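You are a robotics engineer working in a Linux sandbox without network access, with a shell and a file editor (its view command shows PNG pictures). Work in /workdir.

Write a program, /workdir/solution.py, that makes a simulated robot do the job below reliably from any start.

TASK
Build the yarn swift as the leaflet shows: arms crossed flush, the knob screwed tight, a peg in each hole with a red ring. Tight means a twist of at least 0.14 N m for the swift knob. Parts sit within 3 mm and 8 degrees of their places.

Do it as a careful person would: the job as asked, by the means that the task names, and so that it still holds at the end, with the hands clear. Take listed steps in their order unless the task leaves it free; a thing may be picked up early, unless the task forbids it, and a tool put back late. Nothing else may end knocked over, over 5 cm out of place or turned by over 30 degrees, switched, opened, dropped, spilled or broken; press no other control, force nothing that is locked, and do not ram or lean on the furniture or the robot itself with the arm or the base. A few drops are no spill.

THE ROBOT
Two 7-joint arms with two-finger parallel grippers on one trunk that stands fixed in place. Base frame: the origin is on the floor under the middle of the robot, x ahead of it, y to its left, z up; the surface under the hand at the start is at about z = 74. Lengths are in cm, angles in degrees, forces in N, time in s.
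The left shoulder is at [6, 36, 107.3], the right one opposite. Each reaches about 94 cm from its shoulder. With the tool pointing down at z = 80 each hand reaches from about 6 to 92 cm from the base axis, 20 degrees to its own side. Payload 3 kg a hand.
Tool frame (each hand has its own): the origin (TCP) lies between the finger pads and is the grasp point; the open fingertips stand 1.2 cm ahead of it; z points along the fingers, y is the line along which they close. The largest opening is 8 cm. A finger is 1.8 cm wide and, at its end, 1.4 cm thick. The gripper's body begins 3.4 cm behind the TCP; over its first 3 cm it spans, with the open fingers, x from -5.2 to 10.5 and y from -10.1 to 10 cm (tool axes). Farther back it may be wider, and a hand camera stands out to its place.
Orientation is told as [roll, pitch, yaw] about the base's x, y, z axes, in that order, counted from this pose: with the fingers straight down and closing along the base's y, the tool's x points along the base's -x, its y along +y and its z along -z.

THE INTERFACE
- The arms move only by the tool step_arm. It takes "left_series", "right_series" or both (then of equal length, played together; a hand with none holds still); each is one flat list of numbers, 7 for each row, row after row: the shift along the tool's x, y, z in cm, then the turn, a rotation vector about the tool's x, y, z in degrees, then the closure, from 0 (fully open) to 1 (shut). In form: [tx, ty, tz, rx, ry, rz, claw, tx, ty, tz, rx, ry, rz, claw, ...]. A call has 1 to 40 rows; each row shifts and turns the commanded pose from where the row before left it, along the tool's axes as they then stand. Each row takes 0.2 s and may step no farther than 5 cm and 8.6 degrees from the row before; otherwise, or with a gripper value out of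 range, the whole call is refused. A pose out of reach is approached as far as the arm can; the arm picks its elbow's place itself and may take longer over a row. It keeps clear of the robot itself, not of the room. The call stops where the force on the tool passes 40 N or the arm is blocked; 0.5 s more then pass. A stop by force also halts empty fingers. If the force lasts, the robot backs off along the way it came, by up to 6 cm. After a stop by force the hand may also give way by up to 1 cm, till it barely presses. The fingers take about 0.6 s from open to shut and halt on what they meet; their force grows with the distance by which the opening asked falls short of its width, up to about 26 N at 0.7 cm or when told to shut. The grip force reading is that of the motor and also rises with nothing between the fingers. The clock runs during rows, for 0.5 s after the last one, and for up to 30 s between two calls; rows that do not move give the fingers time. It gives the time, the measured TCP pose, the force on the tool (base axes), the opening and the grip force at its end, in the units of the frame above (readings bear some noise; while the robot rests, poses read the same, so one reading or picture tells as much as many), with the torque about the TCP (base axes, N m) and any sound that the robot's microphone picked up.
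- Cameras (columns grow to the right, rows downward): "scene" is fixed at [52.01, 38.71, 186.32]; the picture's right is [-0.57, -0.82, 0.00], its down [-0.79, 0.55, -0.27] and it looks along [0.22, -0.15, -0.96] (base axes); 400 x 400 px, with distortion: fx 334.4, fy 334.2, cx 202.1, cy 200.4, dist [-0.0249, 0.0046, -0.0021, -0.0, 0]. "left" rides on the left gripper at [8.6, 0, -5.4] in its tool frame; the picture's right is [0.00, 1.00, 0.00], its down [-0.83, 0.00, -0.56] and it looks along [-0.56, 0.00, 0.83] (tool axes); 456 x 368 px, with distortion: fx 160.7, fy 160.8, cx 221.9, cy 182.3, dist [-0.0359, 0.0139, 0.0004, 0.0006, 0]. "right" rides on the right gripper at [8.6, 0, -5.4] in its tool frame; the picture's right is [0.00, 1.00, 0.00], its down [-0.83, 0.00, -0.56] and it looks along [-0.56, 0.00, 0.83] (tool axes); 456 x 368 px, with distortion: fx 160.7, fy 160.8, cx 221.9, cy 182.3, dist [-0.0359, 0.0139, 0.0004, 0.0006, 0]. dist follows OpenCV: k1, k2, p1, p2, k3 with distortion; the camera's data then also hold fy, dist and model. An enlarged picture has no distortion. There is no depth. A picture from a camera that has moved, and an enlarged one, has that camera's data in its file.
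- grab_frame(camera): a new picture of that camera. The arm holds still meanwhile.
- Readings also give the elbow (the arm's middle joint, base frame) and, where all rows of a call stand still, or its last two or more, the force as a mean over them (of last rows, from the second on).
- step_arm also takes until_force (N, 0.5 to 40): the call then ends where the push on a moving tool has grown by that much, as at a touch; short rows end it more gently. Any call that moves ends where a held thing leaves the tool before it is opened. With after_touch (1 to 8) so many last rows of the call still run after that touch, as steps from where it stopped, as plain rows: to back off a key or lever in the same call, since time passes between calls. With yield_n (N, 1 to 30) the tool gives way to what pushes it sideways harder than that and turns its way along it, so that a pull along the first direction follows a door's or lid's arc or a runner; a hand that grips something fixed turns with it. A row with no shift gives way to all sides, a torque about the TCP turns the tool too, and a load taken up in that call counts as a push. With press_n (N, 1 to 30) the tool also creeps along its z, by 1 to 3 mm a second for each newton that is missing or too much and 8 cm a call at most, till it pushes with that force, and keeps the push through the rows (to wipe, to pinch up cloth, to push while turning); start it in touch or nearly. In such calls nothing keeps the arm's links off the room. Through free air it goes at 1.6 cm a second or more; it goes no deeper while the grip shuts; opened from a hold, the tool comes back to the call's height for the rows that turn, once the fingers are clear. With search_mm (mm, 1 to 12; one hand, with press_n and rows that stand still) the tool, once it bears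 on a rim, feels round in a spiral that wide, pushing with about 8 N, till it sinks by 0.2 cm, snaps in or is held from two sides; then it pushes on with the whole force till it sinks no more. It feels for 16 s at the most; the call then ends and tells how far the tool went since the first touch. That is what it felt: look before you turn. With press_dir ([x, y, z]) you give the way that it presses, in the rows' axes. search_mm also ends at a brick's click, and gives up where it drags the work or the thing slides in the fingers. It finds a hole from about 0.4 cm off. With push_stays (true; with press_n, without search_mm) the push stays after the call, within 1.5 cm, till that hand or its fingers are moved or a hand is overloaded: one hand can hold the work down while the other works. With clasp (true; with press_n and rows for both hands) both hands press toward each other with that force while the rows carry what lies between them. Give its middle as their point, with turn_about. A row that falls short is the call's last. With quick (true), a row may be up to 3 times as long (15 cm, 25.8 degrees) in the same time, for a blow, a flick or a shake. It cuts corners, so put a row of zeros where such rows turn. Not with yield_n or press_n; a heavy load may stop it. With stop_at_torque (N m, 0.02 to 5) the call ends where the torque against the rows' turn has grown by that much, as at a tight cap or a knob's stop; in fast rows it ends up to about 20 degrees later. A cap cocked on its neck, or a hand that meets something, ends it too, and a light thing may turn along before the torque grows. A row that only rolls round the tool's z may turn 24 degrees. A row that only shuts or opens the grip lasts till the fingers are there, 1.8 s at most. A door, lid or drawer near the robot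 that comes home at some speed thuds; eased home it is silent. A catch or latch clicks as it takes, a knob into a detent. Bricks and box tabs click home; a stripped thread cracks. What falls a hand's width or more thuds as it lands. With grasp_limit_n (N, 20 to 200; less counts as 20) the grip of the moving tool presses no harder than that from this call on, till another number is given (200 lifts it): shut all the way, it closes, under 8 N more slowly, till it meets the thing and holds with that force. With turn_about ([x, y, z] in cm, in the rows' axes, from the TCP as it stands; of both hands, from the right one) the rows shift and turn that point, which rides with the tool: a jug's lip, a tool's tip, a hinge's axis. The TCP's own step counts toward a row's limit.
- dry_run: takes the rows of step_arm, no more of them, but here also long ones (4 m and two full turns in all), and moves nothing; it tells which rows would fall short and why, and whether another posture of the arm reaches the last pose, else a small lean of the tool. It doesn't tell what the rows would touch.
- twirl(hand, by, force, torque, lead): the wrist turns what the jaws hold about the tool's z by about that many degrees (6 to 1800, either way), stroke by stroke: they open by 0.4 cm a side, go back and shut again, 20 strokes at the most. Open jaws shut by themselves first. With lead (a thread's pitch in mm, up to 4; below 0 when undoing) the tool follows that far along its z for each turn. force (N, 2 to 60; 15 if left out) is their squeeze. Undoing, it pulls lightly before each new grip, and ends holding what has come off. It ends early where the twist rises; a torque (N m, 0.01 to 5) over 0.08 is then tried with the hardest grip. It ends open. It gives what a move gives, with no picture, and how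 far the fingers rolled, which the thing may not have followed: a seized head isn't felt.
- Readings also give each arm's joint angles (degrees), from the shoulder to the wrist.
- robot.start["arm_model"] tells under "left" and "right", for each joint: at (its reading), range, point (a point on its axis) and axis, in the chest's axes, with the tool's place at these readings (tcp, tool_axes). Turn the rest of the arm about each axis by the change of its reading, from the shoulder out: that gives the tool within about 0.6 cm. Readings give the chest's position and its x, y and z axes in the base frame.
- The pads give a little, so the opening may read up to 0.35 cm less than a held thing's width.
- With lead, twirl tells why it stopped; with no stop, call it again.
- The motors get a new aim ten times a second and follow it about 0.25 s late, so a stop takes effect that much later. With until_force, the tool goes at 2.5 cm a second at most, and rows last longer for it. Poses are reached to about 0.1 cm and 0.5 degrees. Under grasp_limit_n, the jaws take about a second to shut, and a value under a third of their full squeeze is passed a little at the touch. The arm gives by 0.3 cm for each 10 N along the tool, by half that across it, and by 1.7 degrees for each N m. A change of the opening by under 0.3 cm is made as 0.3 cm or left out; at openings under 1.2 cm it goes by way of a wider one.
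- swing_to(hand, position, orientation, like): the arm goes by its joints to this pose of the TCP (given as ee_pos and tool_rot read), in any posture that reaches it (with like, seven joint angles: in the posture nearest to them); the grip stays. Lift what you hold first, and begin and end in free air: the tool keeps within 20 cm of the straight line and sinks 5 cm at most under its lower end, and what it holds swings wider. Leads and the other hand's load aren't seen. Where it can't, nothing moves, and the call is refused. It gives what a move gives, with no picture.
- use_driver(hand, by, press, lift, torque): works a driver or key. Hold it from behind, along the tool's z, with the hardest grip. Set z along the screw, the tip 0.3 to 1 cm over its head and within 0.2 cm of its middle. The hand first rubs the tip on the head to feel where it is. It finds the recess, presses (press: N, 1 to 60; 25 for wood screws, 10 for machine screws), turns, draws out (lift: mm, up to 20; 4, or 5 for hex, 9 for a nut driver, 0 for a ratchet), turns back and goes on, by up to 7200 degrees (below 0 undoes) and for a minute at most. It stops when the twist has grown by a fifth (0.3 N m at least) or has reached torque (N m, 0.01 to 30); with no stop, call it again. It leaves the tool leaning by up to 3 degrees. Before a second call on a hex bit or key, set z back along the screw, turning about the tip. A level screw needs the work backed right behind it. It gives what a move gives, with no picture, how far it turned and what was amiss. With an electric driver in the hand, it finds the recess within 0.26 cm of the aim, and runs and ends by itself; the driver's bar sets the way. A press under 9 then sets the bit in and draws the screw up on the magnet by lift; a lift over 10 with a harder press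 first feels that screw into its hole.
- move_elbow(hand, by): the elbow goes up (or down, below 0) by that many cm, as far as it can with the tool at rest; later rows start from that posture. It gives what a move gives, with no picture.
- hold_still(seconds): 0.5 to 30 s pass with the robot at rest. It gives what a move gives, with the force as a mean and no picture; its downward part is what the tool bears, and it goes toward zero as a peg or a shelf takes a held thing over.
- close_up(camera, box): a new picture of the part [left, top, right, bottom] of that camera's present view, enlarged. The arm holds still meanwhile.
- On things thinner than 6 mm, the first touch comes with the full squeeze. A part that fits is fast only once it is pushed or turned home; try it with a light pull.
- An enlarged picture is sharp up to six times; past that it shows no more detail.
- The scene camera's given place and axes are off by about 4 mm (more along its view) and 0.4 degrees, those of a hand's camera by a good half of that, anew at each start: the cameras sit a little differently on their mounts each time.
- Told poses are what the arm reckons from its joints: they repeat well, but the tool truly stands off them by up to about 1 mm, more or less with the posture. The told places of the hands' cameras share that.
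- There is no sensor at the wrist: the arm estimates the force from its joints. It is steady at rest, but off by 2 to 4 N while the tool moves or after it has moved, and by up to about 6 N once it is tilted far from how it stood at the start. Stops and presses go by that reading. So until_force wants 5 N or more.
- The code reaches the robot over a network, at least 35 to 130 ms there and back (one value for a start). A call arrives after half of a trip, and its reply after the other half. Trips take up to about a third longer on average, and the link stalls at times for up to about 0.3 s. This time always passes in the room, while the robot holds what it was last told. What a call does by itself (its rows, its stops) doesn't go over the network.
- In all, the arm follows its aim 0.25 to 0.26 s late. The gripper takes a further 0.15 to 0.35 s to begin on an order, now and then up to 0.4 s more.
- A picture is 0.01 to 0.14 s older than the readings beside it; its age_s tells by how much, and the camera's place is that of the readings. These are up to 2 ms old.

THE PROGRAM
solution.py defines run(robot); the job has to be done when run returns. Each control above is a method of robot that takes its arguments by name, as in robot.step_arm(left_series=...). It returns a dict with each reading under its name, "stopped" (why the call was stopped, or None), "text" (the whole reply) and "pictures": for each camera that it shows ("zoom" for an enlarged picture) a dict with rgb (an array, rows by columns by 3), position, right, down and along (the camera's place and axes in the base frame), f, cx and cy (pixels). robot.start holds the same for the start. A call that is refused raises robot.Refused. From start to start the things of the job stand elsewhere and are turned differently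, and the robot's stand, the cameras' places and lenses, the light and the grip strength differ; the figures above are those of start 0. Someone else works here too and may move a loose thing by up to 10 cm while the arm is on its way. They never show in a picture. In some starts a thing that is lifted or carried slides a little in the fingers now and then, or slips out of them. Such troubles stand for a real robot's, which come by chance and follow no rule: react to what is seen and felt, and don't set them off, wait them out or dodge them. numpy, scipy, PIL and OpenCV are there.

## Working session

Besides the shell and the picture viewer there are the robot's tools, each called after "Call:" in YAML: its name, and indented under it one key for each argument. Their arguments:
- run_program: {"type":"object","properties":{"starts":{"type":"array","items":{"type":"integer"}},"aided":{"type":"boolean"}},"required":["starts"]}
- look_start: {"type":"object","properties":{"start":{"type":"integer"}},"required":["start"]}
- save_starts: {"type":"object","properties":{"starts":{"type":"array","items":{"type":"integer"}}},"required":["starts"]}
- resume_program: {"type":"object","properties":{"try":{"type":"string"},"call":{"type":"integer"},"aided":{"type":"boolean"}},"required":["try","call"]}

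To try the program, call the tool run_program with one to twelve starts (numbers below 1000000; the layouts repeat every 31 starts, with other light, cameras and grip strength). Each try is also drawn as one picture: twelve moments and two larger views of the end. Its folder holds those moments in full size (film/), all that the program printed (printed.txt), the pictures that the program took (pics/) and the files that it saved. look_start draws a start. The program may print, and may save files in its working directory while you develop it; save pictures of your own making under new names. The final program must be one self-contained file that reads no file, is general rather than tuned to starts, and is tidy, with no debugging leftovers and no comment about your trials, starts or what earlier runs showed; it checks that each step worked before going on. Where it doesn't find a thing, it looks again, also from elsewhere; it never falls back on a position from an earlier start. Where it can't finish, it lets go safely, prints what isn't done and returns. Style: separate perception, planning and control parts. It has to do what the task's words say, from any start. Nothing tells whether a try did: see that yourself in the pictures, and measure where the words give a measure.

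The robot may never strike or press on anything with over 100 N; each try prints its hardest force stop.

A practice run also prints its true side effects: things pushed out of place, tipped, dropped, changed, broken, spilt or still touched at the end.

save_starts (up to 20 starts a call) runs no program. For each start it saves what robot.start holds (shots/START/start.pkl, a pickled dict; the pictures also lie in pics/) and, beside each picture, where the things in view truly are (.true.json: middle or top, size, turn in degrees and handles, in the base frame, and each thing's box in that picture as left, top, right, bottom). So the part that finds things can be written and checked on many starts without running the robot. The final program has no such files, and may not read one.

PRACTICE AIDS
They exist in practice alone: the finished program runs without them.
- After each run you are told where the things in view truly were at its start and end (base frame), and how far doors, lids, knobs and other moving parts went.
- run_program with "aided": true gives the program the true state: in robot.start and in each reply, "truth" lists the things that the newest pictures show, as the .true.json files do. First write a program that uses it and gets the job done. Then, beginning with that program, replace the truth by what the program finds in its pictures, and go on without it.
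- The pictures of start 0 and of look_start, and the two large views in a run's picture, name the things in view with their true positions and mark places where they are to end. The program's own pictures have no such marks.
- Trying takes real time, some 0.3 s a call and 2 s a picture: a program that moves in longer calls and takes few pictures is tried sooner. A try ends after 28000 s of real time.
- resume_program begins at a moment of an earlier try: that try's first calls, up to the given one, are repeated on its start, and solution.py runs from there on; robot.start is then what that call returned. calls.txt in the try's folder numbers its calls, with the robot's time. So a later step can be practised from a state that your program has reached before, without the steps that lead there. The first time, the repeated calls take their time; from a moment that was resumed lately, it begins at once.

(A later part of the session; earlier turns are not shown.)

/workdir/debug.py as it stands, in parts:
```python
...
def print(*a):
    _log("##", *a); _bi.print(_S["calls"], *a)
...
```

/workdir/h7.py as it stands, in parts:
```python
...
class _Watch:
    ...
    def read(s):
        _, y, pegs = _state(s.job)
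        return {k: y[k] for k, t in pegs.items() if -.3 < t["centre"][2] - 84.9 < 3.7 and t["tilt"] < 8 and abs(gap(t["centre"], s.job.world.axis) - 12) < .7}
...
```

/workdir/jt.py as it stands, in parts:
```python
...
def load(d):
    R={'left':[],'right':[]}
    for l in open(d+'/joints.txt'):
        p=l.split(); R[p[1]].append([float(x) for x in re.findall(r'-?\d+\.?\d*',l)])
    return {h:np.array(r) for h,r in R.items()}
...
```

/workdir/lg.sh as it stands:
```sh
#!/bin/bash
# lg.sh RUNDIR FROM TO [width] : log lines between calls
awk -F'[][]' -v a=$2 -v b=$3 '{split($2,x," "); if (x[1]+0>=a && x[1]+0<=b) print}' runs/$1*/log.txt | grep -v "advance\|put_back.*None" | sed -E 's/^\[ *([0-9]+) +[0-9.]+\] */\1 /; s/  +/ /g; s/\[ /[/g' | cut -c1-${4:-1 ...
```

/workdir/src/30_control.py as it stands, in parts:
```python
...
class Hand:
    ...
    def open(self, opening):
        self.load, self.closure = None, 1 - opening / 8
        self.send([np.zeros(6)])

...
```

View /tmp/m1.png

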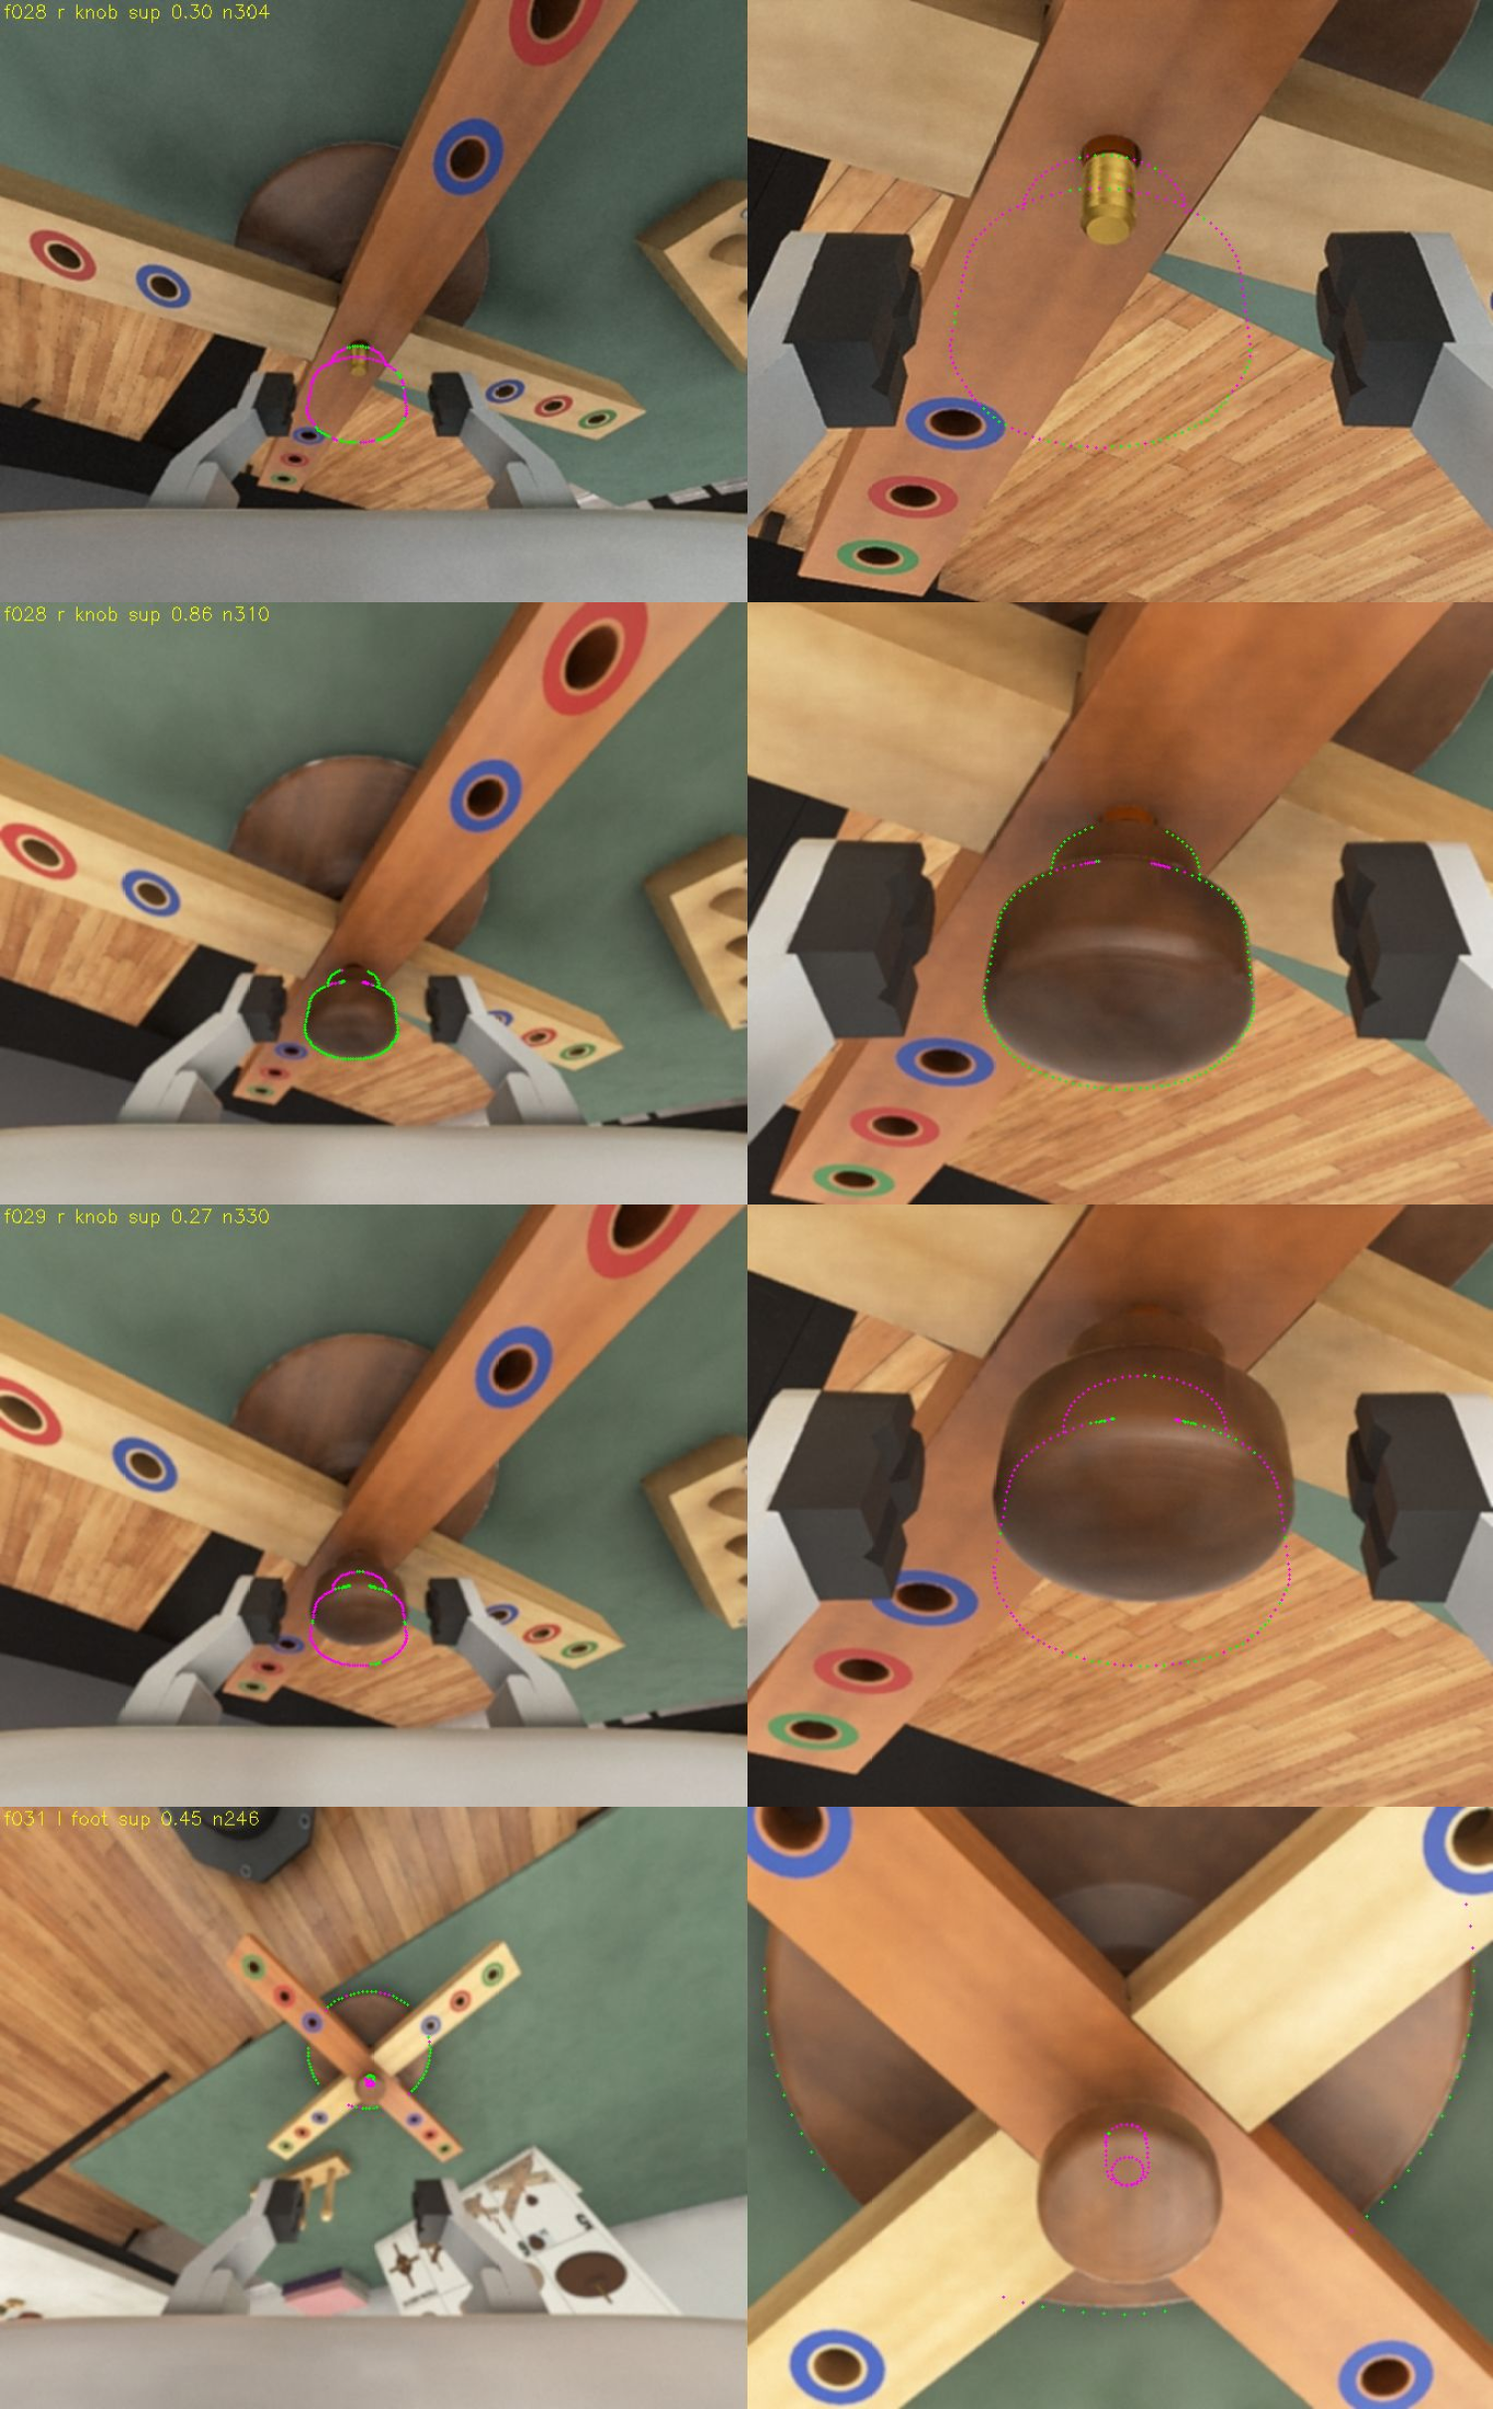

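```bash
cd /workdir && python3 - <<'E'
import glob,re
for d in sorted(glob.glob('runs/04[12]_start*')+glob.glob('runs/040_start*')):
    try: L=open(d+'/log.txt').read().split('\n'); J={int(l.split()[0]):l for l in open(d+'/joints.txt')}
    except Exception: continue
    for i,l in enumerate(L):
        if 'start_thread' in l and '->' not in l:
            c=int(l[1:5]); num=lambda s:[float(x) for x in re.findall(r'-?\d+\.?\d*',s)]
            held=[x for x in L[:i] if 'held knob' in x][-1]; foot=[x for x in L[:i] if ' foot sup' in x][-1]; kn=[x for x in L[i:] if ' knob sup' in x][0]
            p=lambda s:num(s.split(' n')[1].split('[')[1].split(']')[0])
            P=[num(J[k].split('[')[1]) for k in (c,c+1,c+2,c+3) if k in J]
            st=any('STOP' in x for x in L[i:i+2])
            print(d[-3:], 'z',[q[2] for q in P],'stop'*st,'| hand-foot %.2f %.2f'%(P[1][0]-p(foot)[0],P[1][1]-p(foot)[1]),'footz',p(foot)[2],'| knob-foot %.2f %.2f z %.2f'%(p(kn)[0]-p(foot)[0],p(kn)[1]-p(foot)[1],p(kn)[2]), re.search(r'sup \S+',held)[0])
E
```

```text
167 z [84.76, 84.41, 83.92, 83.84] stop | hand-foot 0.05 0.03 footz 73.99 | knob-foot 0.01 0.07 z 81.87 sup 0.90
168 z [84.69, 84.28, 83.81, 83.8]  | hand-foot -0.01 0.03 footz 73.96 | knob-foot 0.14 -0.06 z 81.80 sup 0.86
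169 z [84.66, 84.43, 84.41, 84.41] stop | hand-foot 0.08 -0.01 footz 73.96 | knob-foot 0.44 0.41 z 82.56 sup 0.87
170 z [84.81, 84.37, 83.91, 83.81]  | hand-foot -0.01 -0.04 footz 74.09 | knob-foot 0.28 0.51 z 81.91 sup 0.90
171 z [84.61, 84.07, 83.86, 83.86]  | hand-foot -0.06 0.07 footz 73.97 | knob-foot -0.10 0.04 z 81.86 sup 0.87
172 z [84.87, 84.48, 84.26, 84.24] stop | hand-foot -0.03 0.19 footz 74.02 | knob-foot -0.04 -0.07 z 81.87 sup 0.75
173 z [84.84, 84.46, 83.9, 83.8]  | hand-foot 0.02 -0.18 footz 74.06 | knob-foot 0.17 -0.17 z 81.87 sup 0.82
174 z [84.73, 84.14, 83.87, 83.85]  | hand-foot 0.08 0.09 footz 74.02 | knob-foot -0.02 0.03 z 81.87 sup 0.91
175 z [84.81, 84.22, 83.9, 83.88]  | hand-foot 0.04 0.10 footz 73.97 | knob-foot -0.02 -0.11 z 81.77 sup 0.87
176 z [84.67, 83.93, 83.84, 83.73]  | hand-foot -0.04 -0.02 footz 73.89 | knob-foot -0.78 -0.57 z 81.79 sup 0.83
177 z [84.65, 84.36, 83.86, 83.86] stop | hand-foot -0.03 0.09 footz 73.99 | knob-foot 0.04 -0.18 z 81.84 sup 0.85
178 z [84.7, 84.06, 83.77, 83.66]  | hand-foot -0.06 -0.04 footz 74.04 | knob-foot 0.05 0.03 z 81.90 sup 0.89
```

```bash
cd /workdir && ./lg.sh 042_start178 590 812 135 | grep -v "square_up\|ready" | tail -32; awk '($1>=712 && $1<=716) || ($1>=799 && $1<=806)' runs/042_start178/joints.txt | cut -d'[' -f1-4 | tr -d ' '
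```

```text
740 -> read_rings [-1.39 2.63 -1.3 ]
747 f093 l lower arm sup 0.97 n435 [65.77 9.88 79.03] y-74.3 l0.0 d [0.02 0.04 0.01] [0. 0. 0.02]
749 -> reach_for left open 4.4 cost 1.6 tool [63.03, 19.61, 80.41] [0.1, 0.3, -74.4]
755 f094 l lower arm sup 0.90 n605 [65.77 9.82 79.02] y-62.0 l0.0 d [0.04 -0.15 -0.01] [0. 0. -2.89]
755 handle peg 1
755 slow spin_for 6 s
755 slide Slide(arm='lower arm', shift=array([0., 0., 0.]), angle=np.int64(15))
755 reach_for lower arm
760 f095 l lower arm sup 0.86 n621 [65.79 9.83 79.02] y-62.0 l0.0 d [-0. 0.02 0. ] [0. 0. 0.05]
760 -> read_rings [-1.67 3.32 -1.77]
767 f096 l lower arm sup 0.96 n429 [65.79 9.8 79.03] y-62.0 l0.0 d [0.02 -0.01 0.01] [0. 0. -0.06]
769 -> reach_for left open 4.4 cost 1.6 tool [61.0, 18.69, 80.41] [0.1, 0.0, -61.9]
775 f097 l lower arm sup 0.90 n607 [65.81 9.81 79. ] y-49.6 l0.0 d [-0.05 0.02 -0.02] [0. 0. -2.37]
775 handle peg 1
775 reach_for peg 1
783 f098 r peg 1 sup 0.98 n484 [69.22 -0.78 74.81] y-110.4 l89.7 d [0. -0.04 0. ] [0.02 -0.11 -0. ]
791 f099 r peg 1 sup 0.95 n476 [69.21 -0.86 74.85] y-110.4 l89.9 d [-0.04 0.03 0.08] [0.02 0.2 -0. ]
793 -> reach_for right open 3.4 cost 4.0 tool [66.42, -8.34, 75.47] [0.0, 0.0, 70.0]
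794 -> close width 1.18
795 rack_peg right:peg 1
800 f100 r rack sup 0.99 n434 [81.06 -18.51 74.01] y-269.9 l0.0 d [0.01 -0.02 0.01] [0. 0. -0.03]
801 ## setback: the right hand didn't get to its place (None)
801 put_back right:peg 1
801 rack_peg right:peg 1
805 f101 r rack sup 0.99 n434 [81.07 -18.51 74.03] y-269.9 l0.0 d [0. -0.01 0.02] [0. 0. -0.]
806 ## setback: the right hand didn't get to its place (None)
806 put_back right:peg 1
806 rack_peg right:peg 1
810 f102 r rack sup 0.98 n434 [81.06 -18.5 74.05] y-269.9 l0.0 d [0.01 0.01 0.02] [0. 0. 0.01]
811 ## setback: the right hand didn't get to its place (None)
811 put_back right:peg 1
811 rack_peg right:peg 1
712left[76.27,15.02,86.1][0.1,-0.7,-47.2][24.4,47.2,-10.4,79.9,9.9,53.2,-35.7]
716left[76.27,14.52,86.47][-0.1,-0.8,-25.3][27.3,47.4,-13.9,79.6,12.9,53.8,-15.0]
801right[79.74,-24.44,88.9][-0.7,67.4,-171.5][-54.0,83.9,72.9,101.7,-163.3,35.0,-90.4]
802right[77.06,-19.41,95.98][0.1,0.2,-166.9][-30.2,67.6,76.1,74.5,-64.8,83.4,-153.0]
806right[79.68,-24.49,88.86][0.4,67.5,-170.7][-53.8,82.7,72.3,101.9,-163.6,35.3,-89.2]
```

```bash
cd /workdir && ./lg.sh 042_start174 830 858 135 | tail -8; awk '($1>=850 && $1<=860)' runs/042_start174/joints.txt | cut -d'[' -f1-3 | tr -d ' '; echo; for r in 168 175; do grep -h "identify.*True" runs/042_start$r/log.txt | sed -E 's/ +/ /g; s/hint.*mid/mid/' | cut -c1-70 | tail -3; done; ./lg.sh 042_start168 1780 1800 135 | tail -4;  awk '($1>=1797 && $1<=1801)' runs/042_start168/joints.txt | cut -d'[' -f1-4 | tr -d ' '
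```

```text
849 f115 r peg 3 sup 0.96 n477 [69.65 -28.32 74.84] y-94.0 l89.6 d [-0. 0.01 0.07] [0.01 0.18 -0. ]
851 -> reach_for right open 3.4 cost 3.0 tool [69.14, -36.32, 75.53] [-0.1, 0.2, 86.0]
852 -> close width 1.14
853 rack_peg right:peg 3
857 f116 r rack sup 0.96 n490 [75.85 -18.42 74.06] y90.0 l0.0 d [0.01 0. 0.06] [0. 0. 0.08]
857 ## setback: the right hand has no clear way
857 put_back right:peg 3
857 rack_peg right:peg 3
850right[69.08,-36.31,75.89][-0.1,0.3,86.0]
851right[69.14,-36.32,75.53][-0.1,0.2,86.0]
852right[69.12,-36.32,75.5][0.0,0.2,86.0]
853right[69.13,-36.29,78.0][-0.1,0.2,86.0]
854right[76.79,-18.23,95.98][-0.1,0.1,-166.0]

[1066 1296.2] i127 identify peg 2 True mid [ 77.47 -13.8 74.46] sup 0.
[1249 1604.3] i146 identify peg 4 True mid [ 76.14 -22.2 74.86] sup 0.
[1849 2533.8] i205 identify peg 3 True mid [ 74.45 -22.35 74.41] sup 0
[ 733 832.1] i090 identify peg 1 True mid [73.9 -1.73 74.84] sup 0.97 
[1117 1386.7] i129 identify peg 3 True mid [ 77.63 -33.19 74.53] sup 0
[1734 2356.6] i186 identify peg 4 True mid [61.63 15.36 78.06] sup 0.7
1799 ## setback: the right hand didn't get to its place (None)
1799 look_around
1800 ## setback: the right hand didn't get to its place (None)
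1800 look_around
1797right[75.56,-22.07,88.97][0.2,0.0,-64.9][11.8,39.7,-0.6,87.7,0.5,52.5,75.9]
1798right[76.79,-25.87,89.0][0.0,-0.3,99.9][-13.9,44.8,28.4,84.8,-23.3,56.3,-79.3]
1799right[77.07,-25.94,86.52][-0.2,0.2,99.2][-12.7,47.3,26.9,83.9,-24.4,54.4,-78.3]
1800right[76.87,-26.04,86.9][0.2,0.2,99.2][-13.0,46.6,27.1,84.5,-24.1,54.9,-78.4]
1801right[76.84,-26.09,88.9][0.1,0.2,99.2][-13.4,44.8,27.7,84.6,-23.3,56.5,-78.8]
```

```bash
cd /workdir && python3 - <<'E'
import pickle,glob,re
import numpy as np
s=pickle.load(open(sorted(glob.glob('shots/*/start.pkl'))[0],'rb'))
m=s['arm_model']['right']; print([j['range'] for j in m['joints']] if 'joints' in m else {k:str(v)[:400] for k,v in m.items()})
for d in sorted(glob.glob('runs/0[234]*_start*')):
    try: J=open(d+'/joints.txt').read().split('\n')
    except Exception: continue
    last=-99
    for l in J:
        if not l: continue
        p=[[float(x) for x in re.findall(r'-?\d+\.?\d*',q)] for q in l.split('[')[1:4]]
        c=int(l.split()[0])
        if np.cos(np.radians(p[1][0]))*np.cos(np.radians(p[1][1]))<0.78 and p[0][2]>79 and p[0][2]<86:
            if c-last>40: print(d[5:],c,l.split()[1][0],np.round(p[0]),np.round(p[1]),np.round(p[2]).astype(int))
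            last=c
E
sed -n '/^def resting/,/^def upright_pivot/p' src/12_parts.py
```

```text
{'at': '[10.71, 9.3, 4.39, 110.94, -0.97, 59.8, 15.51]', 'range': '[[-164.0, 164.0], [-99.0, 99.0], [-164.0, 164.0], [6.0, 174.0], [-164.0, 164.0], [-33.0, 179.0], [-209.0, 119.0]]', 'point': '[[6.0, -36.0, 0.0], [6.0, -36.0, 0.0], [11.02, -35.05, 31.18], [18.88, -32.92, 29.86], [54.89, -23.09, 17.66], [54.89, -23.09, 17.66], [63.38, -20.75, 6.96]]', 'axis': '[[0.0, 0.0, 1.0], [-0.1858, 0.9826, 0.0], [0.1588, 0.03, 0.9869], [-0.2595, 0.9657, 0.0124], [0.8329, 0.2303, -0.5032], [-0.2677, 0.9635, -0.0022], [0.0004, -0.0022, -1.0]]', 'slides': '[False, False, False, False, False, False, False]', 'tcp': '[63.38, -20.78, -3.04]', 'tool_axes': '[[-1.0, -0.0004, -0.0004], [-0.0004, 1.0, -0.0022], [0.0004, -0.0022, -1.0]]'}
029_start2 864 l [ 75. -21.  85.] [ -0.  66. 171.] [ 60  81 -44  50 -44  13 -80]
036_start156 680 r [ 76. -37.  85.] [ -3.  89. -93.] [-24  71  10  60  69  99  49]
036_start163 1058 r [ 76. -37.  85.] [ 36.  90. -54.] [-36  75  30  62  51  91  52]
036_start163 1122 r [ 75. -31.  85.] [-19.  90. 150.] [  -8   42   17  117 -164   72  -17]
042_start175 1062 r [ 76. -37.  85.] [  6.  88. -84.] [-30  72  21  62  58  94  50]
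042_start177 1013 l [ 76. -10.  85.] [ -1. -59. -94.] [ -3  85  61  56  -2  43 -87]
042_start177 1274 r [ 75. -21.  85.] [-32.  90. 145.] [   1   44   16  114 -164   70  -17]
042_start178 848 r [ 80. -25.  84.] [   0.   64. -171.] [ -50   83   67   98 -164   33  -87]
def resting(name, position, yaw, lean=0.0):
    """The pose of a part that rests on a level surface at `position`; a round one may lean along the yaw."""
    pose = frame(rotation=turn(0.0, lean, yaw))
    depth = (part_of(name).shape.profile @ (np.sin(np.radians(abs(lean))), -pose[2, 2])).max() if lean else 0.0
    return shifted(pose, position - middle_of(name, pose) * [1, 1, 0] + depth * UP)


def hand_screens(opening):
    """The boxes of the fingers and of the gripper's body that hide things from its camera."""
    half = opening / 2
    boxes = [[(-3.0, -10.5, -9.0), (2.3, 10.5, -3.65)]]
    for near, far, wide, back, front in ((-0.1, 1.55, 1.0, -1.0, 1.3), (0.5, 2.2, 1.15, -2.0, -0.6),
                                         (0.6, 3.0, 1.25, -3.7, -1.8)):
        boxes.append([(-wide, half + near, back), (wide, half + far, front)])
        boxes.append([(-wide, -half - far, back), (wide, -half - near, front)])
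    return np.array(boxes)
```

```bash
cd /workdir && ./lg.sh 042_start178 590 722 125 | grep -v "square_up\|ready\|read_rings\|survey" | tail -22; awk '($1>=704 && $1<=717)' runs/042_start178/joints.txt | cut -d'[' -f1-3 | tr -d ' '; grep "^\[ 716" runs/042_start178/log.txt | head -2 | cut -c1-200
```

```text
601 f072 l peg 3 sup 0.47 n212 [70.46 -0.82 79.41] y0.0 l1.0 d [-0.36 0.08 -0.09] [0.91 -0.33 0. ]
602 f073 l peg 3 sup 0.46 n396 [55.21 5.19 79.43] y0.0 l3.3 d [0.32 0.26 0. ] [1.03 -3.18 -0.02]
603 f074 l peg 3 sup 0.38 n260 [76.95 15.24 79.58] y-0.0 l0.6 d [0.28 0.21 0.15] [-0.33 -0.47 -0. ]
607 f075 l peg 3 sup 0.40 n420 [61.03 21.03 79.59] y0.0 l1.9 d [0.3 0.15 0.09] [1.7 -0.92 -0.01]
613 f076 r peg 3 sup 0.23 n374 [71. -0.6 79.39] y-0.0 l1.6 d [0.18 0.3 -0.11] [0.87 1.35 0. ]
619 f077 l peg 3 sup 0.21 n374 [54.52 5.11 79.35] y-0.0 l3.3 d [-0.38 0.18 -0.08] [0.36 3.27 -0.02]
623 f078 l peg 3 sup 0.62 n418 [76.45 15.32 79.72] y0.0 l1.2 d [-0.22 0.3 0.29] [-0.92 0.79 -0. ]
623 examine peg 1
638 i079 identify peg 1 True hint [67.5 -5.5 74. ] y70.0 l0.0 -> [69.26 -0.8 74.81] y-110.4 l89.8 mid [67.4 -5.79 74.83] sup 
638 examine peg 3
651 i080 identify peg 3 False hint [85.5 28.5 74. ] y60.0 l0.0 -> [85.5 28.5 74. ] y60.0 l0.0 mid [85.5 28.5 79.33] sup 0.00 
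651 examine peg 3
665 i081 identify peg 3 False hint [82. -15.5 74. ] y-240.0 l0.0 -> [82. -15.5 74. ] y-240.0 l0.0 mid [82. -15.5 79.33] sup 0
665 examine peg 3
679 i082 identify peg 3 False hint [91. 38.5 74. ] y60.0 l0.0 -> [91. 38.5 74. ] y60.0 l0.0 mid [91. 38.5 79.33] sup 0.00 
679 -> take_stock missing ['peg 3'] rack [81. -18.5 74. ] peg 2 [80.8 -21.1 74.5] peg 4 [80.8 -11.1 74.5] foot [65.8 9.9 74. 
693 examine peg 3
706 i084 identify peg 3 False hint [72.5 1. 74. ] y-250.0 l0.0 -> [72.5 1. 74. ] y-250.0 l0.0 mid [72.5 1. 79.33] sup 0.12 
706 examine peg 3
716 STOP stopped in row 5 (left hand): the force on the tool passed its limit a [76.27, 14.52, 86.47] [-2.3, 0.9, 5.4]
716 ## setback: the left hand didn't get to its place (stopped in row 5 (left hand): the force on the tool passed its limit a
716 look_around
707left[76.01,15.49,93.0][-0.3,0.0,-137.2]
711left[76.33,15.07,86.31][0.2,-0.5,-47.4]
712left[76.27,15.02,86.1][0.1,-0.7,-47.2]
716left[76.27,14.52,86.47][-0.1,-0.8,-25.3]
717left[75.89,15.24,94.58][-0.5,-0.2,162.9]
[ 716  919.2]    STOP stopped in row 5 (left hand): the force on the tool passed its limit a [76.27, 14.52, 86.47] [-2.3, 0.9, 5.4]
[ 716  919.2] ## setback: the left hand didn't get to its place (stopped in row 5 (left hand): the force on the tool passed its limit at 40 N (the readings are from after the stop); the commanded pose
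```

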